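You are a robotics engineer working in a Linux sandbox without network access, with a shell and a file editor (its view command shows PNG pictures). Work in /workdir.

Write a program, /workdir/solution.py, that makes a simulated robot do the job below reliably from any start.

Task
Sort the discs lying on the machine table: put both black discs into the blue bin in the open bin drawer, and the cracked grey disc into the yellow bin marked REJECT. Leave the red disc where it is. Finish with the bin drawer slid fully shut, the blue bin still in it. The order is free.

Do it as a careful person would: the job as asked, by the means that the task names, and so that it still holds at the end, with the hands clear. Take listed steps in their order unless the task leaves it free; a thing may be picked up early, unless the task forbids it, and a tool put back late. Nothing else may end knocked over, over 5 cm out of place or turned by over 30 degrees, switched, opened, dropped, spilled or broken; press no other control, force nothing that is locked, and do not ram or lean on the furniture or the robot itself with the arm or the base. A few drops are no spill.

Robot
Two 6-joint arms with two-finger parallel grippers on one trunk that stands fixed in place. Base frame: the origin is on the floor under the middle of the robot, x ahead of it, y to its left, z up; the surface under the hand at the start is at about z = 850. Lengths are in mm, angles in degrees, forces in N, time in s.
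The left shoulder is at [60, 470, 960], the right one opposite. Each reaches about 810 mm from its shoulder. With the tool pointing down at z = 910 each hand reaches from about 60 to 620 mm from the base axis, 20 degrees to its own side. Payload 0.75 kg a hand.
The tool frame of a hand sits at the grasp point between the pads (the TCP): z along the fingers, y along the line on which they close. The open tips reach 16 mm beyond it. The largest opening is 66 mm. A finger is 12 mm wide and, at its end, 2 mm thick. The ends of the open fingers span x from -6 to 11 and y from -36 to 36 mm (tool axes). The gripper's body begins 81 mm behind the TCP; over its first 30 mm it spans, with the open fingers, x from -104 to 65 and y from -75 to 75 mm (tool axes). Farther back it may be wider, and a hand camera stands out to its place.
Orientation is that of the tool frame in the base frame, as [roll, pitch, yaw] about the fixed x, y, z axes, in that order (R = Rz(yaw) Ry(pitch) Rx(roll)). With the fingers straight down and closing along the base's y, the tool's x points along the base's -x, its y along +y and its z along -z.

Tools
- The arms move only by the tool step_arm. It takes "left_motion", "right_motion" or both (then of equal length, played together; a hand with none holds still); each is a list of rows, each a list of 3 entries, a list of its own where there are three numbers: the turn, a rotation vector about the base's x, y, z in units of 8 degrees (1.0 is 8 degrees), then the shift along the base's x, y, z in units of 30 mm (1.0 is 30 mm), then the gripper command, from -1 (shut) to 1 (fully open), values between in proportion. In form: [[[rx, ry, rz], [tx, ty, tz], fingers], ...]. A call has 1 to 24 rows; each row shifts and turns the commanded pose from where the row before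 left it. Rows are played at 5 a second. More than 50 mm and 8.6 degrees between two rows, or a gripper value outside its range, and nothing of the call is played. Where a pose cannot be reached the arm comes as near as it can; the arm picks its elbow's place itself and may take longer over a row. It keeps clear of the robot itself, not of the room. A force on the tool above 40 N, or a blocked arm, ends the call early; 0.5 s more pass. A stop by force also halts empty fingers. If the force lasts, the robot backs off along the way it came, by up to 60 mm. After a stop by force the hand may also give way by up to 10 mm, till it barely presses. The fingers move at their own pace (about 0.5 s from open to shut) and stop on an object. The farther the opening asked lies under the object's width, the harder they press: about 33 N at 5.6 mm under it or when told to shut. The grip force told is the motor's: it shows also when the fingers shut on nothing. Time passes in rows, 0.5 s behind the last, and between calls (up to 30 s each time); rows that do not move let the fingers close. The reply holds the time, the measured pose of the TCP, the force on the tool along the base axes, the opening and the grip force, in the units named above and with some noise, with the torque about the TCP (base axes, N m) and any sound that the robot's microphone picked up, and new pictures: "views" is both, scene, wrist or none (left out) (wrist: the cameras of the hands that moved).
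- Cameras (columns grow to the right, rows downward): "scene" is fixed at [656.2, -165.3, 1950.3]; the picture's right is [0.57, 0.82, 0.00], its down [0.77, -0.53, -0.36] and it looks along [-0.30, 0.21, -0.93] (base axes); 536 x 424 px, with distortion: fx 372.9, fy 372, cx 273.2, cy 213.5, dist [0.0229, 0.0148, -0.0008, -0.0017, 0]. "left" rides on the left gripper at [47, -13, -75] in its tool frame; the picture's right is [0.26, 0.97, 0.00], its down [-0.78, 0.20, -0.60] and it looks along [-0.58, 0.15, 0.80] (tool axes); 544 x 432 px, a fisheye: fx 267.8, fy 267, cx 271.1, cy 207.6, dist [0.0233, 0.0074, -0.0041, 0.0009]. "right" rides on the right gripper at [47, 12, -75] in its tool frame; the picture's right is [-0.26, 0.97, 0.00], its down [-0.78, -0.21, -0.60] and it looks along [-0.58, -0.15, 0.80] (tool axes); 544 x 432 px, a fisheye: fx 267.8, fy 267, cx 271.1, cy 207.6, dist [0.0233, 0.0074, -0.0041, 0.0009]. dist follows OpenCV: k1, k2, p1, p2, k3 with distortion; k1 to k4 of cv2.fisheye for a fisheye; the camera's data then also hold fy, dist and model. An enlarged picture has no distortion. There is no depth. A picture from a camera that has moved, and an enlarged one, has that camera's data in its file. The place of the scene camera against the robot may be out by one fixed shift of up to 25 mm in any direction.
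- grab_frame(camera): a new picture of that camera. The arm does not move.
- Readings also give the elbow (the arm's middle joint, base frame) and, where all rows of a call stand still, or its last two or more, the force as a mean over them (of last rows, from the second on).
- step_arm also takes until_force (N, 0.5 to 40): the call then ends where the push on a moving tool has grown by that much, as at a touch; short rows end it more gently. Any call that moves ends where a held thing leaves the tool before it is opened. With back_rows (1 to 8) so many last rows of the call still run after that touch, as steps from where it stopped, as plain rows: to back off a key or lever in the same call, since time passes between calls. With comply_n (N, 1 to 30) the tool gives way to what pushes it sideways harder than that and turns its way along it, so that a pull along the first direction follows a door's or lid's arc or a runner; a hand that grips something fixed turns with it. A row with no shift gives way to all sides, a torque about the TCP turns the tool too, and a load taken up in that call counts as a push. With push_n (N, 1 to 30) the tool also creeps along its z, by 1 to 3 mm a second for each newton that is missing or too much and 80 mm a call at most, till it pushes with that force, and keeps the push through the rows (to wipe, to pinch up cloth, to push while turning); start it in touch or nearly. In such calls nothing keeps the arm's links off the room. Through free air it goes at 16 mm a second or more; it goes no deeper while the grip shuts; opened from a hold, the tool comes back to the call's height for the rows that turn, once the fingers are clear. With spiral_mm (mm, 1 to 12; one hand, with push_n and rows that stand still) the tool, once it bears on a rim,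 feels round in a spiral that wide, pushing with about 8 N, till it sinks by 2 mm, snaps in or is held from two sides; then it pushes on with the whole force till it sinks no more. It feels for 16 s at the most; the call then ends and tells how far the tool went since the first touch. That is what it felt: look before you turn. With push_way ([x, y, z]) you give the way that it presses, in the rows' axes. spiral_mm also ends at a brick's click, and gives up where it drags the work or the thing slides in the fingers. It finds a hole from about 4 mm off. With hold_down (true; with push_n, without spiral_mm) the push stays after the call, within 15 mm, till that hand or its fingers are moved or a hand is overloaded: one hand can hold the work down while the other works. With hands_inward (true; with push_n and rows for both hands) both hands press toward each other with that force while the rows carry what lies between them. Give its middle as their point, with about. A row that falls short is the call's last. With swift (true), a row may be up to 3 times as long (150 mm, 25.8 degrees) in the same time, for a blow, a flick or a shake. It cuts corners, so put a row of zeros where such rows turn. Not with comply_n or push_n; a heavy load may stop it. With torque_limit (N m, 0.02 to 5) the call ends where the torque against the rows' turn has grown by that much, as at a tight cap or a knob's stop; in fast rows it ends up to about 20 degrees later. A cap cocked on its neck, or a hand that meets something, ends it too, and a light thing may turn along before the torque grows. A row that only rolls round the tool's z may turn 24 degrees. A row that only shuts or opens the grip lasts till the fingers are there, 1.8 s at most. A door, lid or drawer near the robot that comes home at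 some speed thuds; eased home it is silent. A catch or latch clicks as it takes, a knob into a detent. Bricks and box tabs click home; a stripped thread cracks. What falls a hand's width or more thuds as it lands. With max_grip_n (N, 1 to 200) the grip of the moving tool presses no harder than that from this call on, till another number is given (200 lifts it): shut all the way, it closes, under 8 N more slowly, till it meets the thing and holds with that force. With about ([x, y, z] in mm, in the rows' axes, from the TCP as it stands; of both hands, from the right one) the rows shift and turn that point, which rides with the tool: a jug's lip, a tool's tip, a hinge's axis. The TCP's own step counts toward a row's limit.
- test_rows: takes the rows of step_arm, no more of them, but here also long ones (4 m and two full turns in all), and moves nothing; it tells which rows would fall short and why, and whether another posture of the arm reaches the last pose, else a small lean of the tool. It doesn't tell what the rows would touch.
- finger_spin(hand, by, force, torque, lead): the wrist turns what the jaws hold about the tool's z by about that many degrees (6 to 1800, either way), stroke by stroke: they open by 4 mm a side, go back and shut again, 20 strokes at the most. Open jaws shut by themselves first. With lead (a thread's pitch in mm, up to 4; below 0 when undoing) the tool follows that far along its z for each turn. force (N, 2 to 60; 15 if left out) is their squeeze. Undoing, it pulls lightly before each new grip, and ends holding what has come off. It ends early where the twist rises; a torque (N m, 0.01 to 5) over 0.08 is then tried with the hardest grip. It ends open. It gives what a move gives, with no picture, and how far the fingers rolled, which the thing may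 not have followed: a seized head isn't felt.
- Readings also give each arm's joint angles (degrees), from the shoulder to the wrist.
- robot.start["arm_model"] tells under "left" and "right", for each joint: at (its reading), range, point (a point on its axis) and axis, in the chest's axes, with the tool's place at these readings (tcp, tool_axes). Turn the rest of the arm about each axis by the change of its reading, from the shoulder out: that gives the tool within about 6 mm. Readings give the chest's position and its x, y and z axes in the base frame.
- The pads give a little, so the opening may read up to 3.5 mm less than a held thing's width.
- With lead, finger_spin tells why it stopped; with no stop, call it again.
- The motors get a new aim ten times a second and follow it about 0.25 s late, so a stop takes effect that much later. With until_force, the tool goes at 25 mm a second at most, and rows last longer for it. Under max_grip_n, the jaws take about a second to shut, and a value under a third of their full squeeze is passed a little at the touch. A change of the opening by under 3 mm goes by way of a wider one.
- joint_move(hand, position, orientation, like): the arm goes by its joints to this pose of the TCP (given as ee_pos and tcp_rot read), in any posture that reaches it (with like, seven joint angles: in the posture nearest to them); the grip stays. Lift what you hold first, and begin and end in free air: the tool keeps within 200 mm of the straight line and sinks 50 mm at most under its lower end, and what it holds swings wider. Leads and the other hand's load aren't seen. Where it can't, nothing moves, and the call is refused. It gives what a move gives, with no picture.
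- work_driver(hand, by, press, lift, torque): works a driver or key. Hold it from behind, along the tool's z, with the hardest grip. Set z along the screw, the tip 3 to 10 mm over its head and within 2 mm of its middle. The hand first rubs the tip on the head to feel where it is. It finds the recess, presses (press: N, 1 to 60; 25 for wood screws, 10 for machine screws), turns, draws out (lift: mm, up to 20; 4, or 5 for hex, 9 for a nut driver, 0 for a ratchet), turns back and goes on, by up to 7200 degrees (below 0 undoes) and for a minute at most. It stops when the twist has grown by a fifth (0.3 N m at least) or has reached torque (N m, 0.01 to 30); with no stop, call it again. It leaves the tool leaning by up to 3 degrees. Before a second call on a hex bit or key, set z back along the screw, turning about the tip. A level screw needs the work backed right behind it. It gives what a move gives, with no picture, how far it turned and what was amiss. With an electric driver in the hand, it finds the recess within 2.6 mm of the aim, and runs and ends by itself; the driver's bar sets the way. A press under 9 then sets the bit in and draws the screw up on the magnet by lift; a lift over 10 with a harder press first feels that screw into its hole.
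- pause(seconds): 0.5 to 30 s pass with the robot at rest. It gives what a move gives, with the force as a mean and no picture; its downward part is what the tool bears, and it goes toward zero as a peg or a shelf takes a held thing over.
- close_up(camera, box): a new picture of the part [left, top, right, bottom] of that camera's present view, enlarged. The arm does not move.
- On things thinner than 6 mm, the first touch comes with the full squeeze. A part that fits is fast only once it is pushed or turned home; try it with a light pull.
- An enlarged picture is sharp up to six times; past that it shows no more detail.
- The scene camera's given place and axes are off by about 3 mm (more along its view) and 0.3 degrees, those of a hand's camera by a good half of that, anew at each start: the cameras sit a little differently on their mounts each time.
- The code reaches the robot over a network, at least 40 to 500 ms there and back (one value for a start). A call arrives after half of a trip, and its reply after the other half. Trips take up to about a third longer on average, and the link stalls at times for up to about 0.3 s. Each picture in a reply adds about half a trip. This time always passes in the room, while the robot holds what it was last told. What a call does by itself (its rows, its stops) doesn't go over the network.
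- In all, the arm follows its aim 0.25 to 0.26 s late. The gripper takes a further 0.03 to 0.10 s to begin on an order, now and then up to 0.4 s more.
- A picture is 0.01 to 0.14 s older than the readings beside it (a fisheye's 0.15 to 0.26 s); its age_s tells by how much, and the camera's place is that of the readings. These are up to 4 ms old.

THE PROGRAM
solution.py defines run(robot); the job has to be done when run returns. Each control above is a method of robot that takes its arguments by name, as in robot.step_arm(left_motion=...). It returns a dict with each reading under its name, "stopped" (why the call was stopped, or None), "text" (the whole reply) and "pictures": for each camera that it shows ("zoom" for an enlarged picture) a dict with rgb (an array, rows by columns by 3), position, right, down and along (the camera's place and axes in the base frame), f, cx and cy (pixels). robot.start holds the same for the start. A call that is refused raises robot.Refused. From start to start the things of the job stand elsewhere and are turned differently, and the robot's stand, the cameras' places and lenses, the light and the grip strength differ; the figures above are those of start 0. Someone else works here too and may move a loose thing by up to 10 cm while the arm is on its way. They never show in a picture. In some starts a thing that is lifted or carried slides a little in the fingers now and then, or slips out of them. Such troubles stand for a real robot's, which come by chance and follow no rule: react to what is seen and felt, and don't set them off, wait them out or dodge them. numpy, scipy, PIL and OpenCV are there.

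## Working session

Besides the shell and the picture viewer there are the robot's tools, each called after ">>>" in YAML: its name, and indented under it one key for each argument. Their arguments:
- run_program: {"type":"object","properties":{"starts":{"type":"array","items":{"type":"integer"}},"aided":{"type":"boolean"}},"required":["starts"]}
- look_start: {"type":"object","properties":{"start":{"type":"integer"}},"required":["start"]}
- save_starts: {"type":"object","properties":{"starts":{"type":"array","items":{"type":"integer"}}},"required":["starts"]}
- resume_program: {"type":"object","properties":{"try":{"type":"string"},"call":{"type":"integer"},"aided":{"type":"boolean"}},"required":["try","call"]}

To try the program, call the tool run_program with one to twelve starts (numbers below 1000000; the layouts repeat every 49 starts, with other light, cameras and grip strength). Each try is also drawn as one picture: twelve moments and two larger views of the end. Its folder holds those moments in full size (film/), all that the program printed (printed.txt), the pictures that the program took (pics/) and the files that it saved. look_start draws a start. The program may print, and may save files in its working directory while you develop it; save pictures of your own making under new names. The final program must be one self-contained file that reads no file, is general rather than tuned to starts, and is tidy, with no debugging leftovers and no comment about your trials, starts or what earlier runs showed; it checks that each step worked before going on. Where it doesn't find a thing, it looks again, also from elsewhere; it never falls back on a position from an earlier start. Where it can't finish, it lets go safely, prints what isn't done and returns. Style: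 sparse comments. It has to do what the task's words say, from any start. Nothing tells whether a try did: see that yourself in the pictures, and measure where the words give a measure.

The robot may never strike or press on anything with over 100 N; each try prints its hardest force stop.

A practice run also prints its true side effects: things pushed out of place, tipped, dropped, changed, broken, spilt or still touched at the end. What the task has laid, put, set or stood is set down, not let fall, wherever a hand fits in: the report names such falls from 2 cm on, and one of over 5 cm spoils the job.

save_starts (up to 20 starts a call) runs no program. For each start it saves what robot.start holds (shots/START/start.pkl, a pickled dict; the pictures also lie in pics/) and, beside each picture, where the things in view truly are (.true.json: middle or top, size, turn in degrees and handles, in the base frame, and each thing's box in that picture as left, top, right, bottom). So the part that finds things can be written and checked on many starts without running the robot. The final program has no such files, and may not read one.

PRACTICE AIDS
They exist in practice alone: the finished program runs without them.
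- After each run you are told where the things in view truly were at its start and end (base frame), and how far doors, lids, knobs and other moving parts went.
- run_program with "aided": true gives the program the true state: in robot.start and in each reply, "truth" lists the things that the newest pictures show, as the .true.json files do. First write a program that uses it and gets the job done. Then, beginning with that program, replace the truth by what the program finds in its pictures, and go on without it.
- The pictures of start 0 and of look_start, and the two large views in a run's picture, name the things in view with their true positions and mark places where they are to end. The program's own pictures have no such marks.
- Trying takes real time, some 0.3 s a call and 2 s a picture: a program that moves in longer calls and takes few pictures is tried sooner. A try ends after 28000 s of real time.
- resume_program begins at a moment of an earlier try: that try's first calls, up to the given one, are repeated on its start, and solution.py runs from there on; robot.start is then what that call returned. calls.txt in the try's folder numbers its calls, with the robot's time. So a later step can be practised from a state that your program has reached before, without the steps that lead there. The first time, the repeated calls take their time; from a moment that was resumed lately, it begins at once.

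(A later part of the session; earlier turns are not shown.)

```bash
cd /workdir && ls && cat build.sh && wc -l src/*.py && cat src/a_vision.py
```

```text
build.sh
e1.py
e2.py
e3.py
e4.py
e5.py
e6.py
kin.py
lib.py
lst.py
manh.py
mont.py
pics
probe_base.py
runs
shots
sol_dev.py
solution.py
src
start0
t1.py
t2.py
t3.py
v
cd /workdir
cat src/a_vision.py src/b_arm.py src/c_job.py > sol_dev.py
if [ "$1" = final ]; then grep -v '# DEV$' sol_dev.py > solution.py; else cat sol_dev.py src/dev.py > solution.py; fi
python3 -c "import ast;ast.parse(open('solution.py').read())"
  363 src/a_vision.py
  245 src/b_arm.py
  418 src/c_job.py
   30 src/dev.py
 1056 total
"""Sort the discs on the machine table into their bins, then shut the bin drawer.

The scene camera gives the layout. The hand cameras give the true lean of each hand, from the
straight edges of the room, and guide every grasp and every set-down. Lengths are in mm.
"""
import itertools
from dataclasses import dataclass

import cv2
import numpy as np
from scipy.optimize import least_squares
from scipy.spatial.transform import Rotation

TABLE = 850.0
DRAWER_FLOOR = 862.0
HANDLE_Z = 886.0
HANDLE_TO_FRONT = 35.0
DISC_RADIUS, DISC_RECESS, DISC_HEIGHT = 20.0, 15.0, 5.0
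BIN_FLOOR = 3.0
BIN_FOR = {"black": "blue", "grey": "yellow"}
BIN_HSV = {"blue": ((108, 135, 45), (132, 255, 255)), "yellow": ((12, 100, 45), (36, 255, 255))}
BIN_FOOT = {"blue": DRAWER_FLOOR, "yellow": TABLE}
# Bin axes: x runs from the low front lip to the back wall.
BIN_CORNERS = np.array([[x, s * y, z] for s in (1, -1) for x, y, z in (
    (66.5, 52.5, 78), (-51, 52.5, 78), (66.5, 52.5, 70), (-66.5, 46, 46), (-66.5, 46, 22),
    (-42, 49, 0), (57, 49, 0))], float)

TIP = 16.0
UPPER_ARM, FOREARM, WRIST_TO_TCP = 306.0, 300.0, 200.0
REACH = 588.0
FULL_OPEN, RELEASE_OPEN = 66.0, 46.0
UP = np.array([0.0, 0.0, 1.0])
DOWN = np.diag([-1.0, 1.0, -1.0])


class Setback(Exception):
    """A step did not work; look again and retry."""


def unit(v):
    return v / np.linalg.norm(v, axis=-1, keepdims=True)


def turn(vector):
    return Rotation.from_rotvec(vector).as_matrix()


def turn_vector(matrix):
    return Rotation.from_matrix(matrix).as_rotvec()


def spin(angle):
    c, s = np.cos(angle), np.sin(angle)
    return np.array([[c, -s, 0], [s, c, 0], [0, 0, 1]])


def wrap(angle):
    return (angle + np.pi) % (2 * np.pi) - np.pi


def apart(a, b):
    return np.hypot(a[0] - b[0], a[1] - b[1])


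# ---------------------------------------------------------------- cameras

class View:
    """One picture with its camera model."""

    def __init__(self, picture):
        self.rgb = np.ascontiguousarray(picture["rgb"])
        self.size = np.array(self.rgb.shape[1::-1])
        self.position = np.array(picture["position"], float)
        axes = np.array([picture["right"], picture["down"], picture["along"]], float).T
        self.axes = Rotation.from_matrix(axes).as_matrix()
        self.focal = np.array([picture["f"], picture.get("fy", picture["f"])])
        self.centre = np.array([picture["cx"], picture["cy"]])
        self.fisheye = picture.get("model") == "fisheye"
        self.dist = np.array(picture.get("dist", np.zeros(5)), float)
        self.hidden = np.zeros(self.rgb.shape[:2], bool)

    def _stretch(self, angle):
        return 1 + sum(k * angle ** (2 * i + 2) for i, k in enumerate(self.dist[:4]))

    def _distort(self, q):
        k1, k2, p1, p2, k3 = self.dist
        x, y = q[..., 0], q[..., 1]
        r = np.minimum(x * x + y * y, 2.0)
        g = 1 + r * (k1 + r * (k2 + r * k3))
        return np.stack([x * g + 2 * p1 * x * y + p2 * (r + 2 * x * x),
                         y * g + p1 * (r + 2 * y * y) + 2 * p2 * x * y], -1)

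    def pixels(self, points):
        c = (np.asarray(points, float) - self.position) @ self.axes
        if not self.fisheye:
            return self._distort(c[..., :2] / c[..., 2:]) * self.focal + self.centre
        r = np.linalg.norm(c[..., :2], axis=-1, keepdims=True) + 1e-9
        angle = np.minimum(np.arctan2(r, c[..., 2:]), 1.7)
        return c[..., :2] / r * angle * self._stretch(angle) * self.focal + self.centre

    def rays(self, pixels):
        seen = (np.asarray(pixels, float) - self.centre) / self.focal
        if self.fisheye:
            angle = r = np.linalg.norm(seen, axis=-1, keepdims=True) + 1e-9
            for _ in range(6):
                angle = r / self._stretch(angle)
            return np.concatenate([seen / r * np.sin(angle), np.cos(angle)], -1) @ self.axes.T
        q = seen
        for _ in range(6):
            q = q + seen - self._distort(q)
        return unit(np.concatenate([q, np.ones_like(q[..., :1])], -1)) @ self.axes.T

    def at_height(self, pixels, z):
        rays = self.rays(pixels)
        return self.position + rays * (z - self.position[2]) / np.minimum(rays[..., 2:], -1e-3)

    def along_sight(self, point, z):
        sight = point - self.position
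        return self.position + sight * (z - self.position[2]) / sight[2]

    def sample(self, points):
        """Colours at a 2-D array of points, and which of them the picture shows."""
        uv = self.pixels(points).astype(np.float32)
        colour = cv2.remap(self.rgb.astype(np.float32), uv, None, cv2.INTER_CUBIC,
                           borderMode=cv2.BORDER_REPLICATE)
        shown = cv2.remap((~self.hidden).astype(np.uint8), uv, None, cv2.INTER_NEAREST)
        return np.clip(colour, 0, 255), shown > 0

    def cover(self, points):
        """Mask of the outline of a convex body."""
        shares = np.linspace(0, 1, 7)[:, None, None, None]
        between = shares * points[:, None] + (1 - shares) * points[None]
        uv = np.round(self.pixels(between.reshape(-1, 3))).astype(np.int32)
        return cv2.fillConvexPoly(np.zeros(self.hidden.shape, np.uint8), cv2.convexHull(uv), 1) > 0


def grow(mask, pixels):
    return cv2.dilate(mask.astype(np.uint8), np.ones((2 * pixels + 1,) * 2, np.uint8)) > 0


def top_view(views, low, high, z, step):
    """The plane at height z from above, rows along x; earlier views take precedence."""
    x, y = np.meshgrid(np.arange(low[0], high[0], step), np.arange(low[1], high[1], step), indexing="ij")
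    points = np.stack([x, y, np.full(x.shape, float(z))], -1)
    image, known = np.zeros(points.shape, np.float32), np.zeros(x.shape, bool)
    for view in reversed(views):
        colour, shown = view.sample(points)
        image[shown] = colour[shown]
        known |= shown
    return image, known, points


def straight_edges(view):
    """Straight edges in a hand picture: normals of their planes of sight, and their lengths."""
    focal, middle = 300.0, np.array([450.0, 310.0])

    def sights(uv):
        return np.concatenate([uv - middle, np.full(uv.shape[:-1] + (1,), focal)], -1) @ view.axes.T

    grid = np.stack(np.meshgrid(np.arange(900.0), np.arange(700.0)), -1)
    colour, shown = view.sample(view.position + sights(grid))
    shown = ~grow(~shown, 5)
    grey = (255 * (colour.mean(-1) / 255) ** 0.7).astype(np.uint8)
    found = cv2.createLineSegmentDetector().detect(grey)[0]
    if found is None:
        return np.zeros((0, 3)), np.zeros(0)
    ends = found.reshape(-1, 2, 2).astype(float)
    shares = np.linspace(0, 1, 9)[:, None]
    along = np.round(ends[:, :1] * shares + ends[:, 1:] * (1 - shares)).astype(int)
    ends = unit(sights(ends[shown[along[..., 1].clip(0, 699), along[..., 0].clip(0, 899)].mean(1) > 0.7]))
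    normals = np.cross(ends[:, 0], ends[:, 1])
    lengths = np.linalg.norm(normals, axis=1)
    return unit(normals[lengths > 0.04]), lengths[lengths > 0.04]


# ---------------------------------------------------------------- discs

@dataclass
class Disc:
    kind: str
    top: np.ndarray
    score: float

    @property
    def foot(self):
        return self.top - DISC_HEIGHT * UP


def disc_kind(image, known, row, column, step):
    rows, columns = np.ogrid[:image.shape[0], :image.shape[1]]
    r = np.hypot(rows - row, columns - column) * step
    inside, rim, around = (image[known & (r >= a) & (r < b)] for a, b in ((0, 13), (16, 18.5), (24, 30)))
    if len(inside) < 0.5 * (r < 13).sum() or min(len(rim), len(around)) < 10:
        return None
    colour = np.median(inside, 0)
    ground = np.percentile(around.max(-1), 70)
    if colour[0] > 1.7 * colour[1:].max() and colour[0] > 70:
        return "red"
    if np.ptp(colour) > 0.3 * colour.max() + 6:
        return None
    if np.percentile(inside.max(-1), 80) < min(100, 0.62 * ground):
        return "black"
    if np.percentile(rim.mean(-1), 25) > 0.8 * colour.mean() and 0.45 < colour.max() / ground < 1.5:
        return "grey"
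    return None


def find_discs(views, low, high, z, step=1.0):
    """Discs with their tops near height z, best first: rings of edges round a middle of the right colour."""
    image, known, points = top_view(views, low, high, z, step)
    smooth = cv2.GaussianBlur(np.log(image + 25), (0, 0), 0.8 / step)
    gx, gy = np.gradient(smooth, step, axis=(0, 1))
    energy = (gx ** 2 + gy ** 2).mean(-1) + 0.012 ** 2
    usable = ~grow(~known, 2)
    cos2, sin2 = (usable * m.mean(-1) / energy for m in (gx ** 2 - gy ** 2, 2 * gx * gy))
    reach = int(26 / step)
    dx, dy = np.mgrid[-reach:reach + 1, -reach:reach + 1] * step
    angle = np.arctan2(dy, dx)

    def ring(radius):
        band = np.exp(-0.5 * ((np.hypot(dx, dy) - radius) / 0.8) ** 2)
        band /= band.sum()
        return cv2.filter2D(cos2, -1, band * np.cos(2 * angle)) + cv2.filter2D(sin2, -1, band * np.sin(2 * angle))

    score = np.zeros(known.shape)
    for scale in (0.94, 1.0, 1.06):
        outer, inner = ring(scale * DISC_RADIUS), ring(scale * DISC_RECESS)
        score = np.maximum(score, np.maximum(0.85 * outer + 0.15 * inner, 0.5 * (outer + inner)))
    peaks = np.argwhere((score > 0.42) & (score >= cv2.dilate(score, np.ones((reach, reach)))))
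    discs = []
    for row, column in peaks:
        kind = disc_kind(image, known, row, column, step)
        if kind:
            discs.append(Disc(kind, points[row, column], score[row, column]))
    return sorted(discs, key=lambda d: -d.score)


def refine_disc(view, disc):
    """Fit the rims of a disc in a near picture; their size gives its height. None if they do not fit."""
    top = disc.top
    angles = np.linspace(0, 2 * np.pi, 90, endpoint=False)
    out = np.stack([np.cos(angles), np.sin(angles), 0 * angles], -1)
    for span in (2.4, 1.4, 1.0):
        sight = view.position - top
        wall = np.maximum(0, out @ sight * DISC_HEIGHT / (sight[2] + DISC_HEIGHT))
        ways, radii, extra = out, np.full(len(out), DISC_RADIUS), wall
        if disc.kind == "grey":
            near = wall > 0.5
            ways = np.concatenate([out, out[near]])
            radii = np.concatenate([np.full(len(out), DISC_RECESS), radii[near]])
            extra = np.concatenate([0 * wall, wall[near]])
        offsets = np.arange(-span, span + 0.01, 0.1)
        colour, shown = view.sample(top + ways[:, None] * ((radii + extra)[:, None] + offsets)[..., None])
        slope = np.gradient(cv2.GaussianBlur(colour.max(-1), (9, 1), 2), axis=1)
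        best = slope.argmax(1)
        good = shown.all(1) & (best > 0) & (best < len(offsets) - 1) & (slope.max(1) > 0.25)
        if good.sum() < 35:
            return None
        design = np.column_stack([ways[good, :2], radii[good]])
        fit = least_squares(lambda p: design @ p - offsets[best[good]], np.zeros(3), loss="cauchy", f_scale=0.2)
        top = view.position + (top + [fit.x[0], fit.x[1], 0] - view.position) / (1 + fit.x[2])
    if (np.abs(fit.fun) < 0.4).sum() < 35:
        return None
    return Disc(disc.kind, top, disc.score)


# ---------------------------------------------------------------- bins and drawer

@dataclass
class Bin:
    foot: np.ndarray
    yaw: float
    match: float = 0.0

    def place(self, points):
        return self.foot + np.asarray(points, float) @ spin(self.yaw).T

    def holds(self, point):
        x, y, _ = (point - self.foot) @ spin(self.yaw)
        return abs(x) < 62 and abs(y) < 45


def bin_mask(rgb, colour):
    return cv2.inRange(cv2.cvtColor(cv2.GaussianBlur(rgb, (0, 0), 0.7), cv2.COLOR_RGB2HSV), *BIN_HSV[colour]) > 0


def bin_blob(view, colour, low, high):
    """Mask of the biggest patch of the bin's colour that lies over the given area."""
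    mask = cv2.morphologyEx((bin_mask(view.rgb, colour) & ~view.hidden).astype(np.uint8),
                            cv2.MORPH_OPEN, np.ones((3, 3), np.uint8))
    count, labels, stats, middles = cv2.connectedComponentsWithStats(mask)
    best, best_area = None, 3000.0
    for label in range(1, count):
        point = view.at_height(middles[label], BIN_FOOT[colour] + 45)
        area = stats[label, cv2.CC_STAT_AREA] * (np.linalg.norm(point - view.position) / view.focal[0]) ** 2
        if area > best_area and (point[:2] > low).all() and (point[:2] < high).all():
            best, best_area = labels == label, area
    return best


def fit_bin(view, colour, low, high, free_height=False):
    """Pose of a bin from its outline, or None. Whatever the robot hides counts neither way."""
    blob = bin_blob(view, colour, low, high)
    if blob is None:
        return None
    contour = max(cv2.findContours(blob.astype(np.uint8), cv2.RETR_EXTERNAL, cv2.CHAIN_APPROX_NONE)[0], key=len)
    blob = cv2.fillPoly(blob.astype(np.uint8), [contour], 1) > 0
    unknown = (view.hidden | ((view.rgb.max(-1) < 75) & ~blob))
    unknown[[0, -1]] = unknown[:, [0, -1]] = True
    contour = contour[:, 0]
    edge = contour[~grow(view.hidden, 3)[contour[:, 1], contour[:, 0]]
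                   & (contour > 1).all(1) & (contour < view.size - 2).all(1)]
    if len(edge) < 30:
        return None
    z = BIN_FOOT[colour]
    middle = view.at_height(np.argwhere(blob).mean(0)[::-1], z + 50)
    depth = np.linalg.norm(middle - view.position)
    ahead = (middle - view.position) / depth
    across = unit(np.cross(ahead, view.axes[:, 0]))
    frame = np.stack([across, np.cross(ahead, across), ahead], 1)

    def flat(sights):
        c = sights @ frame
        return depth * c[:, :2] / np.maximum(c[:, 2:], 1e-3)

    outline = flat(view.rays(edge[::max(1, len(edge) // 150)]))

    def misfit(p, scale):
        corners = flat(Bin(p[:3], p[3]).place(BIN_CORNERS) - view.position)
        hull = corners[cv2.convexHull(corners.astype(np.float32), returnPoints=False)[:, 0]]
        normals = unit(np.roll(hull, -1, 0) - hull) @ [[0, -1], [1, 0]]
        outside = (outline @ normals.T - (hull * normals).sum(1)).max(1)
        softened = np.sign(outside) * scale * np.sqrt(np.log1p((outside / scale) ** 2))
        return np.append(softened, (p[2] - z) / (2 if free_height else 0.05))

    fits = []
    for yaw in np.radians(np.arange(0, 360, 45)):
        p = np.array([middle[0], middle[1], z, yaw])
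        for scale in (6.0, 1.2):
            fit = least_squares(misfit, p, args=(scale,), method="lm", x_scale=[1, 1, 1, 0.02], ftol=1e-3, max_nfev=80)
            p = fit.x
        model = view.cover(Bin(p[:3], p[3]).place(BIN_CORNERS))
        overlap = (model & blob & ~unknown).sum() / max(1, ((model | blob) & ~unknown).sum())
        fits.append((overlap + 0.3 * np.exp(-fit.fun ** 2).mean(), Bin(p[:3], wrap(p[3]), overlap)))
    return max(fits, key=lambda f: f[0])[1]


def find_handle(views, low, high):
    """Middle of the drawer's handle, a dark U lying open towards the drawer, or None."""
    image, known, points = top_view(views, low, high, HANDLE_Z, 1.0)
    shade = np.log(cv2.GaussianBlur(image.max(-1), (0, 0), 1) + 25)
    shade[~known] = np.median(shade[known]) if known.any() else 0

    def darker(distance, axis):
        sides = np.minimum(np.roll(shade, distance, axis), np.roll(shade, -distance, axis))
        return np.clip(sides - shade, 0, 0.35) / 0.35

    bar = cv2.blur(darker(9, 0), (100, 3))
    legs = np.roll(cv2.blur(darker(9, 1), (3, 14)), -19, 0)
    score = 0.6 * bar + 0.2 * (np.roll(legs, 60, 1) + np.roll(legs, -60, 1))
    score = cv2.GaussianBlur(score, (0, 0), 1.5)
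    row, column = np.unravel_index(score.argmax(), score.shape)
    return points[row, column] if score[row, column] > 0.45 else None
```

```bash
cd /workdir && cat src/b_arm.py
```

```text
# ---------------------------------------------------------------- hand shape and obstacles

# Cuts through one finger: height above its end, span along the tool's x, inner and outer face.
FINGER = np.array([[0, -5, 5, 0, 2], [50, -25, 15, 3, 25], [62, -31, 22, 4, 27], [75, -35, 22, 5, 28],
                   [92, -29, 15, 5, 28]], float)


def finger_cut(height, width, side):
    x0, x1, y0, y1 = (np.interp(height, FINGER[:, 0], FINGER[:, k]) for k in range(1, 5))
    return np.array([[x, side * (width / 2 + y), -height] for x in (x0, (x0 + x1) / 2, x1) for y in (y0, y1)])


def hand_points(width):
    """Points on the hand, in tool axes from midway between the finger ends."""
    def block(x0, x1, y, near, far):
        return np.array(list(itertools.product(
            np.linspace(x0, x1, 4), np.linspace(-y, y, int(y / 5) + 1), (-near, -far))))

    fingers = [finger_cut(h, width, side) for h in range(0, 92, 7) for side in (1, -1)]
    return np.concatenate(fingers + [block(-41, 23, 76, 92, 122), block(38, 60, 22, 86, 108),
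                                     block(-110, -55, 30, 101, 145)])


@dataclass
class Box:
    origin: np.ndarray
    yaw: float
    low: tuple
    high: tuple

    def distance(self, points):
        q = (points - self.origin) @ spin(self.yaw)
        gap = np.maximum(np.subtract(self.low, q), q - self.high)
        return np.linalg.norm(np.maximum(gap, 0), axis=-1) + np.minimum(gap.max(-1), 0)


def bin_walls(bin_):
    spans = [((58, -52.5, 0), (66.5, 52.5, 78)), ((-66.5, -46, 0), (-61, 46, 46)),
             ((-61, -46, 0), (-52, 46, 22)), ((-52, -46, 0), (-42, 46, 11))]
    for y0, y1 in ((42.5, 52.5), (-52.5, -42.5)):
        spans += [((-53, y0, 0), (66.5, y1, 78)), ((-64, y0, 0), (-53, y1, 62))]
    return [Box(bin_.foot, bin_.yaw, *span) for span in spans]


def drawer_parts(handle):
    spans = [((-5, -65, 31), (5, 65, 41)), ((0, -65, 31), (35, -55, 41)), ((0, 55, 31), (35, 65, 41)),
             ((35, -213, 0), (40, 213, 67)), ((232, -213, 0), (238, 215, 137)),
             ((35, -213, 0), (235, -197, 67)), ((35, 197, 0), (235, 213, 67)),
             ((70, -185, 0), (94, 185, 34)), ((45, -115, 0), (94, 100, 40)),
             ((108, -74, 0), (232, -52, 26)), ((108, 52, 0), (232, 74, 26))]
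    return [Box(np.array([handle[0], handle[1], TABLE]), 0.0, *span) for span in spans]


def clearance(points, boxes):
    """Least distance to the boxes for each set of points (last axes: point, coordinate)."""
    least = np.full(points.shape[:-2], 200.0)
    middle = points.reshape(-1, 3).mean(0)
    spread = np.linalg.norm(points - middle, axis=-1).max()
    for box in boxes:
        if box.distance(middle) < spread + 60:
            least = np.minimum(least, box.distance(points).min(-1))
    return least


def leaning(yaw, lean=0.0, towards=0.0):
    """A hand turned by yaw whose fingers point lean away from straight down, in a compass direction."""
    return turn(lean * np.array([np.sin(towards), -np.cos(towards), 0])) @ spin(yaw) @ DOWN


# ---------------------------------------------------------------- arms

class Arm:
    """One arm, addressed by the point between its finger ends and its true orientation."""

    def __init__(self, robot, side):
        self.robot, self.side = robot, side
        self.outward = 1 if side == "left" else -1
        shoulder = robot.start["arm_model"][side]["point"][1]
        self.shoulder = np.add(robot.start["chest position"], shoulder)
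        self.offsets = np.zeros(5)
        self.edges = []
        self.grip = 1.0
        self.holding = False
        self.read(robot.start)
        self.aim, self.aim_turn = self.tcp, self.read_turn

    def read(self, reply):
        self.tcp = np.array(reply[self.side + "_ee_pos"], float)
        self.read_turn = Rotation.from_euler("xyz", reply[self.side + "_tcp_rot"], degrees=True).as_matrix()
        self.width = reply[self.side + "_gripper_width"]

    @property
    def rotation(self):
        return self.skew(self.tcp, self.read_turn) @ self.read_turn

    @property
    def tip(self):
        return self.tcp + TIP * self.rotation[:, 2]

    @property
    def lag(self):
        return self.aim - self.tcp

    def bearing(self, point):
        return np.arctan2(point[1] - self.shoulder[1], point[0] - self.shoulder[0])

    def wrist(self, tip, rotation):
        return tip - (TIP + WRIST_TO_TCP) * rotation[:, 2] - self.shoulder

    def stretch(self, tip, rotation):
        return np.linalg.norm(self.wrist(tip, rotation))

    def within_reach(self, tip, rotation):
        """The tip, drawn in level towards the shoulder as far as the arm's length requires."""
        wrist = self.wrist(tip, rotation)
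        radius = np.hypot(*wrist[:2])
        excess = max(0, radius - np.sqrt(max(REACH ** 2 - wrist[2] ** 2, 1)))
        return tip - excess / radius * wrist * [1, 1, 0]

    def twist(self, tip, rotation):
        """The turn about the fingers, counted from the arm's plane, and the lean that is left."""
        local = spin(-self.bearing(tip)) @ rotation @ DOWN
        angle = np.arctan2(local[1, 0] - local[0, 1], local[0, 0] + local[1, 1])
        return angle, turn_vector(local @ spin(-angle))

    def joint_axes(self, tcp, rotation):
        wrist = self.wrist(tcp + TIP * rotation[:, 2], rotation)
        length = np.linalg.norm(wrist)
        bend = np.arccos(min(1, (FOREARM ** 2 + length ** 2 - UPPER_ARM ** 2) / (2 * FOREARM * length)))
        level = unit(np.cross(UP, wrist))
        forearm = turn(bend * level) @ wrist / length
        return np.array([UP, level, forearm, unit(np.cross(forearm, rotation[:, 2])), rotation[:, 2]])

    def skew(self, tcp, rotation):
        """How the joints' offsets turn the hand away from its reading in this posture."""
        return turn(self.offsets @ self.joint_axes(tcp, rotation))

    def calibrate(self, search=False):
        """Fit the joints' offsets so that the edges seen so far run along the room's axes."""
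        normals = np.concatenate([n for n, _, _ in self.edges])
        lengths = np.concatenate([length for _, length, _ in self.edges])
        axes = np.concatenate([np.broadcast_to(a, (len(n), 5, 3)) for n, _, a in self.edges])
        noise = np.radians(0.35 + 0.06 / lengths)
        prior = np.radians([1.0, 1.0, 4.0, 4.0, 4.0])
        if search:
            slopes = np.cross(axes, normals[:, None])
            trials = np.radians([(0, 0) + t for t in itertools.product(range(-10, 11), repeat=3)])
            self.offsets = max(trials, key=lambda t: lengths @ np.exp(
                -0.5 * (np.abs(normals + t @ slopes).min(1) / (noise + 0.005)) ** 2))
        for _ in range(8):
            turned = Rotation.from_rotvec(self.offsets @ axes).apply(normals)
            nearest = np.eye(3)[np.abs(turned).argmin(1)]
            error = (turned * nearest).sum(1)
            slope = np.einsum("njk,nk->nj", axes, np.cross(turned, nearest))
            weighted = slope.T / noise ** 2 / (1 + (error / (1.2 * noise)) ** 2) ** 2
            self.offsets = self.offsets - np.linalg.solve(
                weighted @ slope + np.diag(prior ** -2), weighted @ error + self.offsets / prior ** 2)

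    def look(self, reply=None):
        """A picture from the hand, with the hand masked out and the camera's place corrected."""
        if reply is None:
            self.play([self.row()] * 2)
            reply = self.robot.grab_frame(camera=self.side)
        if self.side + "_ee_pos" in reply:
            self.read(reply)
        view = View(reply["pictures"][self.side])
        tip = self.tcp + TIP * self.read_turn[:, 2]
        parts = [np.concatenate([finger_cut(h, self.width, side) for h in pair])
                 for side in (1, -1) for pair in zip(FINGER[:-1, 0], FINGER[1:, 0])]
        if self.holding:
            parts.append(np.array([spin(a) @ [23, 0, z] for a in np.arange(0, 6.2, 0.5) for z in (3, -8)]))
        for part in parts:
            view.hidden |= view.cover(tip + part @ self.read_turn.T)
        pixels = np.stack(np.meshgrid(*map(np.arange, view.size)), -1)
        view.hidden |= view.rays(pixels) @ self.read_turn[:, 2] < 0.09
        view.hidden |= np.linalg.norm(pixels - view.centre, axis=-1) > 285
        view.hidden = grow(view.hidden, 5)
        self.edges.append(straight_edges(view) + (self.joint_axes(self.tcp, self.read_turn),))
        self.calibrate(search=len(self.edges) <= 3)
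        skew = self.skew(self.tcp, self.read_turn)
        view.axes = skew @ view.axes
        view.position = self.tcp + skew @ (view.position - self.tcp)
        return view

    def row(self, rotate=(0, 0, 0), shift=(0, 0, 0)):
        return [(np.degrees(rotate) / 8).tolist(), (np.array(shift) / 30).tolist(), float(self.grip)]

    def play(self, rows, **options):
        """Play rows and follow the commanded pose; False if the arm was stopped on the way."""
        for first in range(0, len(rows), 24):
            batch = rows[first:first + 24]
            reply = self.robot.step_arm(**{self.side + "_motion": batch}, **options)
            self.read(reply)
            for rotate, shift, _ in batch:
                self.aim = self.aim + 30 * np.array(shift)
                self.aim_turn = turn(np.radians(rotate) * 8) @ self.aim_turn
            if reply["stopped"] or np.linalg.norm(self.lag) > 60:
                self.aim, self.aim_turn = self.tcp, self.read_turn
            if self.holding and self.width < 30:
                self.holding = False
                raise Setback("the disc slipped out of the fingers")
            if reply["stopped"]:
                return False
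        return True

    def path(self, start, start_turn, end, end_turn, step):
        """Poses on a way round the shoulder that never winds the wrist through its end stop."""
        def polar(point, rotation):
            angle, lean = self.twist(point, rotation)
            return np.array([self.bearing(point), apart(point, self.shoulder), point[2], angle, *lean])

        a, b = polar(start, start_turn), polar(end, end_turn)
        d = b - a
        length = np.linalg.norm([d[0] * max(a[1], b[1]), d[1], d[2]])
        turning = max(abs(d[0] + d[3]), abs(d[0])) + np.linalg.norm(d[4:])
        count = int(np.ceil(max(length / step, np.degrees(turning) / 7, 1)))
        return [(spin(q[0]) @ [q[1], 0, q[2]] + self.shoulder * [1, 1, 0],
                 spin(q[0]) @ turn(q[4:]) @ spin(q[3]) @ DOWN)
                for q in (a + d * k / count for k in range(1, count + 1))]

    def move(self, tip, rotation, step=30.0, trim=False, **options):
        """Go to a pose; with trim, allow for the amount by which the arm now trails its command."""
        aim = tip - TIP * rotation[:, 2]
        aim_turn = self.skew(aim, rotation).T @ rotation
        if trim:
            aim = aim + self.lag
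            aim_turn = self.aim_turn @ self.read_turn.T @ aim_turn
        poses = [(self.aim, self.aim_turn)] + self.path(self.aim, self.aim_turn, aim, aim_turn, step)
        return self.play([self.row(turn_vector(b[1] @ a[1].T), b[0] - a[0])
                          for a, b in zip(poses, poses[1:])], **options)

    def go(self, tip, rotation, **options):
        """A move through free air."""
        if not self.move(tip, rotation, **options):
            raise Setback("the %s arm was stopped on its way" % self.side)

    def nudge(self, shift, rows=1):
        return self.play([self.row(shift=np.array(shift) / rows)] * rows)

    def set_fingers(self, width):
        self.holding = False
        self.grip = 2 * width / FULL_OPEN - 1
        self.play([self.row()] * 2)
```

```bash
cd /workdir && cat src/c_job.py src/dev.py
```

```text
# ---------------------------------------------------------------- the job

WORK_LOW, WORK_HIGH = np.array([170.0, -660.0]), np.array([800.0, 680.0])
TRAVEL_Z = 985.0


class Job:
    def __init__(self, robot):
        self.robot = robot
        self.left, self.right = Arm(robot, "left"), Arm(robot, "right")
        self.arms = (self.left, self.right)
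        self.scene_shift = np.zeros(3)
        self.scene = None
        self.bins = {}
        self.handle = None
        self.discs = []
        self.to_sort = {"black": 2, "grey": 1}
        self.failures = []
        self.drawer_shut = False

    # ---- looking

    def scene_view(self, reply):
        view = View(next(iter(reply["pictures"].values())))
        view.position = view.position + self.scene_shift
        return view

    def close_up(self, low, high, heights):
        """An enlarged scene picture of a block of the room, or the whole picture if it is out of view."""
        corners = self.scene.pixels(list(itertools.product((low[0], high[0]), (low[1], high[1]), heights)))
        first = np.clip(corners.min(0), 0, self.scene.size - 1)
        last = np.clip(corners.max(0), 0, self.scene.size - 1)
        if (last - first).min() < 25:
            return self.scene
        return self.scene_view(self.robot.close_up(camera="scene", box=[int(v) for v in (*first, *last)]))

    def see_bin(self, colour):
        """Place a bin from the scene camera; False if it is not clearly seen."""
        blob = bin_blob(self.scene, colour, WORK_LOW, WORK_HIGH + 200)
        if blob is None:
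            return False
        middle = self.scene.at_height(np.argwhere(blob).mean(0)[::-1], TABLE + 50)
        view = self.close_up(middle - 115, middle + 115, (TABLE, TABLE + 90))
        found = fit_bin(view, colour, middle[:2] - 80, middle[:2] + 80)
        if found is None or found.match < 0.75:
            return False
        self.bins[colour] = found
        return True

    def in_drawer(self, point):
        x, y = point[:2] - self.handle[:2]
        return HANDLE_TO_FRONT < x < 235 and abs(y) < 205

    def settle(self, disc, view):
        """Put a disc on whatever it lies on; None if that is its own bin or outside the work area."""
        for colour, bin_ in self.bins.items():
            top = view.along_sight(disc.top, bin_.foot[2] + BIN_FLOOR + DISC_HEIGHT)
            if bin_.holds(top):
                return None if colour == BIN_FOR.get(disc.kind) else Disc(disc.kind, top, disc.score)
        top = view.along_sight(disc.top, DRAWER_FLOOR + DISC_HEIGHT)
        if self.in_drawer(top):
            return Disc(disc.kind, top, disc.score)
        return disc if disc.top[0] < self.handle[0] + 150 else None

    def loose_discs(self, views, low=WORK_LOW, high=WORK_HIGH):
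        found = (self.settle(d, views[0]) for d in find_discs(views, low, high, TABLE + DISC_HEIGHT))
        return [d for d in found if d is not None and d.score > 0.55]

    def survey(self):
        """With both arms out of the way, find the drawer, the bins and the loose discs."""
        for arm in self.arms:
            self.park(arm)
        self.scene = self.scene_view(self.robot.grab_frame(camera="scene"))
        cuts = np.linspace(-560, 560, 4)
        views = [self.close_up((220, y0 - 25), (660, y1 + 25), (TABLE,)) for y0, y1 in zip(cuts, cuts[1:])]
        views.append(self.scene)
        handle = find_handle(views, (350, -300), (850, 600))
        if handle is not None:
            self.handle = handle
        for colour in BIN_HSV:
            self.see_bin(colour)
        if self.handle is None or len(self.bins) < 2:
            self.search()
        self.discs = self.loose_discs(views)

    def lookouts(self):
        """Hand pictures that together cover the table."""
        for arm in self.arms:
            for x, y in ((300, 480), (420, 330), (380, 150), (280, 20)):
                self.travel(arm, np.array([x, arm.outward * y, 1040.0]), leaning(0.0, 0.15, -0.5 * arm.outward))
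                yield arm.look()
            self.park(arm)

    def search(self):
        """Look with the hands for whatever the scene camera does not show."""
        for view in self.lookouts():
            if self.handle is None:
                self.handle = find_handle([view], view.position - 300, view.position + 300)
            for colour in BIN_HSV:
                found = fit_bin(view, colour, WORK_LOW, WORK_HIGH)
                if found and found.match > (self.bins[colour].match if colour in self.bins else 0.8):
                    self.bins[colour] = found
            if self.handle is not None:
                self.discs += [d for d in self.loose_discs([view], view.position - 260, view.position + 260)
                               if all(apart(d.top, e.top) > 30 for e in self.discs)]
        if self.handle is None or len(self.bins) < 2:
            raise Setback("the drawer or a bin was not found")

    def calibrate(self):
        """Learn each hand's lean, and the scene camera's shift from things that the hands see too."""
        seen = []
        for arm in self.arms:
            arm.look(self.robot.start)
            for x, y, yaw in ((330, 230, -0.3), (400, 330, 0.3)):
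                self.travel(arm, np.array([x, arm.outward * y, 1070.0]), leaning(arm.outward * yaw, 0.15, 0.0))
                seen.append(arm.look())
            self.park(arm)
        self.survey()
        pairs = []
        for view in seen:
            for disc in self.loose_discs([view], view.position - 280, view.position + 280):
                pairs += [(d.top, disc.top) for d in self.discs if d.kind == disc.kind and apart(d.top, disc.top) < 45]
            for colour, bin_ in self.bins.items():
                found = fit_bin(view, colour, bin_.foot[:2] - 80, bin_.foot[:2] + 80)
                if found and found.match > 0.85 and apart(found.foot, bin_.foot) < 45:
                    pairs.append((bin_.foot, found.foot))
        if not pairs:
            return
        far, near = np.array(pairs).transpose(1, 0, 2)
        slant = (far - self.scene.position)[:, :2] / (self.scene.position[2] - TABLE)
        self.scene_shift = least_squares(
            lambda s: np.append((far - near)[:, :2] + s[:2] + s[2] * slant, s[2] / 4),
            np.append(np.median(near - far, 0)[:2], 0), loss="soft_l1", f_scale=4).x

    # ---- moving about

    def obstacles(self):
        boxes = [] if self.handle is None else drawer_parts(self.handle)
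        for bin_ in self.bins.values():
            boxes += bin_walls(bin_)
        return boxes

    def rise(self, arm, z):
        """Draw the hand back along its fingers up to height z."""
        tip, rotation = arm.tip, arm.rotation
        if tip[2] < z - 12:
            arm.go(arm.within_reach(tip + rotation[:, 2] * (z - tip[2]) / min(rotation[2, 2], -0.8), rotation),
                   rotation, step=20)

    def travel(self, arm, tip, rotation):
        """Go up, across above everything on the table, and down along the fingers."""
        self.rise(arm, TRAVEL_Z)
        above = tip + rotation[:, 2] * max(0, TRAVEL_Z - tip[2]) / min(rotation[2, 2], -0.8)
        arm.go(arm.within_reach(above, rotation), rotation)
        if tip[2] < TRAVEL_Z:
            arm.go(arm.within_reach(tip, rotation), rotation, step=20)

    def park(self, arm):
        bearing = arm.outward * np.radians(60)
        tip = arm.shoulder + spin(bearing) @ [250, 0, 130]
        if np.linalg.norm(arm.tip - tip) > 40:
            self.travel(arm, tip, leaning(bearing))

    # ---- picking

    def plan_grasp(self, arm, foot, others):
        """The roomiest way to set the finger ends level on either side of a disc: (cost, rotation, opening)."""
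        boxes = self.obstacles() + [Box(d.foot, yaw, (-19, -8, 0), (19, 8, DISC_HEIGHT))
                                    for d in others for yaw in np.radians([0, 45, 90, 135])]
        bearing = arm.bearing(foot)
        options = []
        for twist, lean in itertools.product(np.radians(range(-150, 151, 15)), np.radians([0, 7, 14, 20, -10, 30, 40])):
            yaw = bearing + twist
            rotation = leaning(yaw, lean, yaw)
            if max(arm.stretch(foot + h * UP, rotation) for h in (0, 30)) < REACH:
                awkward = np.degrees(0.3 * abs(lean) + 0.8 * max(0, abs(lean) - 0.36) + 0.02 * abs(wrap(yaw - bearing / 2)))
                options.append((awkward, rotation))
        if not options or apart(foot, arm.shoulder) < 170:
            return None
        rotations = np.array([rotation for _, rotation in options])
        plans = []
        for opening, price in ((64.0, 0.0), (52.0, 4.0)):
            room = clearance(foot + hand_points(opening) @ rotations.transpose(0, 2, 1), boxes)
            plans += [(awkward + price + 2 * max(0, 16 - gap), rotation, opening)
                      for (awkward, rotation), gap in zip(options, room) if gap > 1]
        return min(plans, key=lambda plan: plan[0], default=None)

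    def spot_disc(self, arm, disc, radius):
        view = arm.look()
        found = [d for d in find_discs([view], disc.top - radius - 30, disc.top + radius + 30, disc.top[2])
                 if d.kind == disc.kind and apart(d.top, disc.top) < radius]
        for candidate in sorted(found, key=lambda d: apart(d.top, disc.top)):
            refined = refine_disc(view, candidate)
            if refined and abs(refined.top[2] - disc.top[2]) < 15:
                return refined
        raise Setback("the %s disc is no longer where it was" % disc.kind)

    def press_down(self, arm):
        """Lower the hand in small steps until it stops following."""
        for _ in range(7):
            z = arm.tcp[2]
            if not arm.nudge([0, 0, -2.5]) or z - arm.tcp[2] < 0.9:
                return
        raise Setback("the hand did not meet the surface")

    def pick(self, arm, disc, rotation, opening):
        # A leaning finger meets the table with one corner; that corner should be beside the disc's middle.
        lean = rotation[2, 0]
        ends = 5 * abs(lean) * UP + np.clip(12 * lean, -2.5, 2.5) * rotation[:, 0]
        arm.grip = 2 * opening / FULL_OPEN - 1
        self.travel(arm, disc.foot + ends - 95 * rotation[:, 2], rotation)
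        self.check_yellow_bin()
        disc = self.spot_disc(arm, disc, 25)
        arm.go(disc.foot + ends - 50 * rotation[:, 2], rotation, step=15, trim=True)
        for _ in range(3):
            arm.go(disc.foot + ends - 24 * rotation[:, 2], rotation, step=10, trim=True)
            disc = self.spot_disc(arm, disc, 20)
            arm.go(disc.foot + ends - 10 * rotation[:, 2], rotation, step=5, trim=True)
            arm.move(disc.foot + ends - 1.0 * UP, rotation, step=3, trim=True)
            self.press_down(arm)
            disc = self.spot_disc(arm, disc, 20)
            miss = (arm.tip - disc.foot - ends) @ rotation
            print("touch miss", miss.round(1), "tilt", np.degrees(turn_vector(rotation.T @ arm.rotation)).round(1), "foot", disc.foot.round(1), "lag", arm.lag.round(1))  # DEV
            if abs(miss[0]) < 4 and abs(miss[1]) < opening / 2 - DISC_RADIUS and miss[2] > -3.5:
                break
            arm.go(disc.foot + ends - 60 * rotation[:, 2], rotation, step=15)
        else:
            raise Setback("the fingers did not come down beside the disc")
        arm.set_fingers(0)
        print("closed", arm.width)  # DEV
        if not 34 < arm.width < 43:
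            raise Setback("the fingers did not close on the disc")
        arm.holding = True
        arm.nudge(-30 * rotation[:, 2], rows=4)

    def check_yellow_bin(self):
        """Notice if the yellow bin has been moved since it was last placed."""
        self.scene = self.scene_view(self.robot.grab_frame(camera="scene"))
        blob = bin_blob(self.scene, "yellow", WORK_LOW, WORK_HIGH)
        expected = grow(self.scene.cover(self.bins["yellow"].place(BIN_CORNERS)), 4)
        if blob is not None and (blob & ~expected).sum() > 0.08 * expected.sum():
            raise Setback("the yellow bin has been moved")

    # ---- placing

    def plan_set_down(self, arm, bin_, pile):
        """The lowest roomy pose for letting go in a bin: (cost, tip, rotation), or None."""
        boxes = bin_walls(bin_) + [box for box in self.obstacles() if not bin_.holds(box.origin)]
        points = hand_points(RELEASE_OPEN)
        bearing = arm.bearing(bin_.foot)
        spots = np.array(list(itertools.product(range(-15, 26, 5), (-7, 0, 7), (0, 5, 10, 16, 26, 38))), float)
        plans = []
        for half_turn, lean, side in itertools.product((0, 1), range(0, 36, 5), (-25, 0, 25)):
            if lean == 0 and side != 0:
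                continue
            rotation = leaning(bin_.yaw + np.pi * (half_turn + 0.5), np.radians(lean), bearing + np.radians(side))
            twist = abs(arm.twist(bin_.foot, rotation)[0])
            tips = bin_.place(spots) + (BIN_FLOOR + pile + 1 + 22 * np.sin(np.radians(lean))) * UP
            near = np.array([max(arm.stretch(t - d * rotation[:, 2], rotation) for d in (0, 60)) < REACH for t in tips])
            if twist > np.radians(150) or not near.any():
                continue
            room = clearance(tips[near][:, None] + points @ rotation.T, boxes)
            cost = 0.15 * lean + twist + 0.6 * spots[near, 2] + 2 * np.maximum(0, 7 - room) - 0.2 * room
            cost[room < 1] = np.inf
            plans.append((cost.min(), tips[near][cost.argmin()], rotation))
        return min((plan for plan in plans if np.isfinite(plan[0])), key=lambda plan: plan[0], default=None)

    def spot_bin(self, arm, colour):
        """Place a bin from the hand above it, or else from the scene camera."""
        known = self.bins[colour]
        found = fit_bin(arm.look(), colour, known.foot[:2] - 170, known.foot[:2] + 170, free_height=True)
        print("bin", colour, found, "was", known)  # DEV
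        if found and found.match > 0.8 and abs(found.foot[2] - BIN_FOOT[colour]) < 14:
            self.bins[colour] = found
            return True
        return False

    def put_in_bin(self, arm, kind):
        colour = BIN_FOR[kind]
        pile = DISC_HEIGHT if kind == "black" and self.to_sort[kind] < 2 else 0.0
        for _ in range(5):
            plan = self.plan_set_down(arm, self.bins[colour], pile)
            if plan is None:
                return False
            _, tip, rotation = plan
            hover = tip - 130 * rotation[:, 2]
            self.travel(arm, hover, rotation)
            if not self.spot_bin(arm, colour):
                self.scene = self.scene_view(self.robot.grab_frame(camera="scene"))
                self.see_bin(colour)
                continue
            plan = self.plan_set_down(arm, self.bins[colour], pile)
            if plan is None:
                return False
            print("set down", plan[0], (plan[1] - self.bins[colour].foot) @ spin(self.bins[colour].yaw), plan[2][:, 2], plan[2][:, 0])  # DEV
            if apart(plan[1], tip) > 35 or np.linalg.norm(turn_vector(plan[2] @ rotation.T)) > 0.4:
                continue
            _, tip, rotation = plan
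            if self.lower_into(arm, tip, rotation):
                arm.set_fingers(RELEASE_OPEN)
                self.to_sort[kind] -= 1
                arm.move(tip - 50 * rotation[:, 2], rotation, step=8)
                self.rise(arm, TRAVEL_Z)
                arm.look()  # DEV
                return True
        return False

    def lower_into(self, arm, tip, rotation):
        """Go down along the fingers in stages; True if the hand gets close enough to let go."""
        for height in (100, 75, 52, 34, 20, 9, 0):
            goal = arm.within_reach(tip - height * rotation[:, 2], rotation)
            free = arm.move(goal, rotation, step=10 if height > 50 else 5, trim=True)
            print("  lower", height, ((arm.tip - goal) @ rotation).round(1), np.degrees(turn_vector(rotation.T @ arm.rotation)).round(1), arm.lag.round(1))  # DEV
            if not free or (height < 75 and (goal - arm.tip) @ rotation[:, 2] > 6):
                break
        return arm.tip[2] - tip[2] < 14 and apart(arm.tip, tip) < 15

    def free_spot(self, arm, others):
        """A clear place on the table for a disc, within easy reach of the other arm too."""
        spots = np.array([[x, y, TABLE] for x in self.handle[0] - np.arange(70, 215, 15) for y in range(-150, 151, 15)])
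        boxes = self.obstacles() + [Box(d.foot, 0.0, (-20, -20, 0), (20, 20, 5)) for d in others]
        room = clearance(spots[:, None] + 30 * UP * np.array([[0], [1]]), boxes)
        cost = [max(apart(s, a.shoulder) for a in self.arms) + 4 * max(0, 85 - r) for s, r in zip(spots, room)]
        for spot in spots[np.argsort(cost)[:30]]:
            plan = self.plan_grasp(arm, spot, others)
            if plan:
                return spot, plan[1]
        raise Setback("there is no free place on the table")

    def put_on_table(self, arm, others):
        spot, rotation = self.free_spot(arm, others)
        self.travel(arm, spot - 60 * rotation[:, 2], rotation)
        for height in (30, 16, 6):
            arm.move(spot + height * UP, rotation, step=6, trim=True)
        self.press_down(arm)
        arm.set_fingers(56)
        self.rise(arm, TRAVEL_Z)

    def deliver(self, disc):
        """Take one disc to its bin, or to where the arm that reaches that bin can take it over."""
        others = [d for d in self.discs if d is not disc]
        bin_ = self.bins[BIN_FOR[disc.kind]]
        doubt = sum(apart(disc.top, place) < 25 for place in self.failures)
        choices = []
        for arm in self.arms:
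            grasp = self.plan_grasp(arm, disc.foot, others)
            if grasp:
                set_down = self.plan_set_down(arm, bin_, 0.0) if apart(bin_.foot, arm.shoulder) < 760 else None
                choices.append((grasp[0] + (set_down[0] if set_down else 30), arm, grasp, set_down is not None))
        print(disc, [(round(c[0], 1), c[1].side, round(c[2][0], 1), c[2][1][:, 2].round(2), c[2][2], c[3]) for c in choices])  # DEV
        if not choices:
            raise Setback("no hand can get at the %s disc" % disc.kind)
        _, arm, (_, rotation, opening), direct = min(choices, key=lambda choice: choice[0])
        self.pick(arm, disc, rotation, opening)
        if not (direct and self.put_in_bin(arm, disc.kind)):
            self.put_on_table(arm, others)

    def recover(self):
        """Set down whatever is still held and bring the hands up, open."""
        for arm in self.arms:
            try:
                if arm.holding:
                    self.put_on_table(arm, self.discs)
                if arm.tip[2] < TABLE + 45 and arm.width < 44:
                    arm.set_fingers(RELEASE_OPEN + 4)
                self.rise(arm, TRAVEL_Z)
            except Setback as setback:
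                print("while backing off: %s" % setback)

    def sort_discs(self):
        for _ in range(14):
            try:
                self.survey()
                wanted = [d for d in self.discs if d.kind in BIN_FOR]
                if not wanted and any(self.to_sort.values()):
                    self.search()
                    wanted = [d for d in self.discs if d.kind in BIN_FOR]
                if not wanted:
                    return
                self.deliver(wanted[0])
            except Setback as setback:
                print("retrying: %s" % setback)
                self.recover()

    # ---- the drawer

    def shut_drawer(self):
        """Push on the drawer's front, beside its handle, until it is hard against its stop."""
        arm = self.left
        front = self.handle + [HANDLE_TO_FRONT, 115, 0]
        bearing = arm.bearing(front)
        rotation = leaning(bearing, np.radians(50), bearing)
        arm.grip = -1.0
        self.travel(arm, front - [60, 0, -25], rotation)
        arm.go(front - [35, 0, 0], rotation, step=10, trim=True)
        depth = -35.0
        while depth < 220:
            step = 30.0 if depth < 130 else 6.0
            before = arm.tip[0]
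            free = arm.move(np.array([before + step, front[1], front[2]]), rotation, step=step / 3, trim=True)
            depth = arm.tip[0] - front[0]
            print("  push", (arm.tip - front).round(1), arm.lag.round(1), free)  # DEV
            if not free or arm.tip[0] - before < 0.3 * step:
                break
        arm.move(arm.tip - [40, 0, -10], rotation, step=10)
        self.rise(arm, TRAVEL_Z)


def run(robot):
    job = Job(robot)
    job.calibrate()
    print("shift", job.scene_shift, [np.degrees(a.offsets).round(1) for a in job.arms])  # DEV
    job.sort_discs()
    job.shut_drawer()
    job.survey()
    print(job.handle, job.to_sort)  # DEV


import pickle as _pk, builtins as _b, time as _t, traceback as _tb
_run = run
_lines = []
def print(*a):
    _lines.append(f"[{len(_log)}] " + " ".join(str(x) for x in a))
    if a and isinstance(a[0], str) and not a[0].startswith(("  ", "touch", "bin ", "set down", "closed", "shift")): _b.print(f"[{len(_log)}]", *a)
_log = []
class _Rec:
    def __init__(s, r): s.r = r; s.start = r.start; s.Refused = r.Refused
    def __getattr__(s, n):
        def f(**k):
            rep = getattr(s.r, n)(**k)
            keep = dict(rep)
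            _log.append((n, k, keep))
            if rep.get("stopped"): print("STOP", rep["stopped"])
            return rep
        return f
def run(robot):
    np.set_printoptions(precision=2, suppress=True, linewidth=200)
    _log.clear(); _lines.clear()
    try: _run(_Rec(robot))
    except Exception: print("CRASH " + _tb.format_exc()); raise
    finally:
        def pack(r):
            r = dict(r); r["pictures"] = {c: {**p, "rgb": cv2.imencode(".png", p["rgb"])[1]} for c, p in (r.get("pictures") or {}).items()}
            return r
        _pk.dump((pack(robot.start), [(n, k, pack(r)) for n, k, r in _log]), open("log.pkl", "wb"))
        open("dev.txt", "w").write("\n".join(_lines) + "\n")
```

```bash
cd /workdir && bash build.sh && ls runs
```

```text
003_start0
004_start0
005_start0
005_start11
005_start3
005_start7
```

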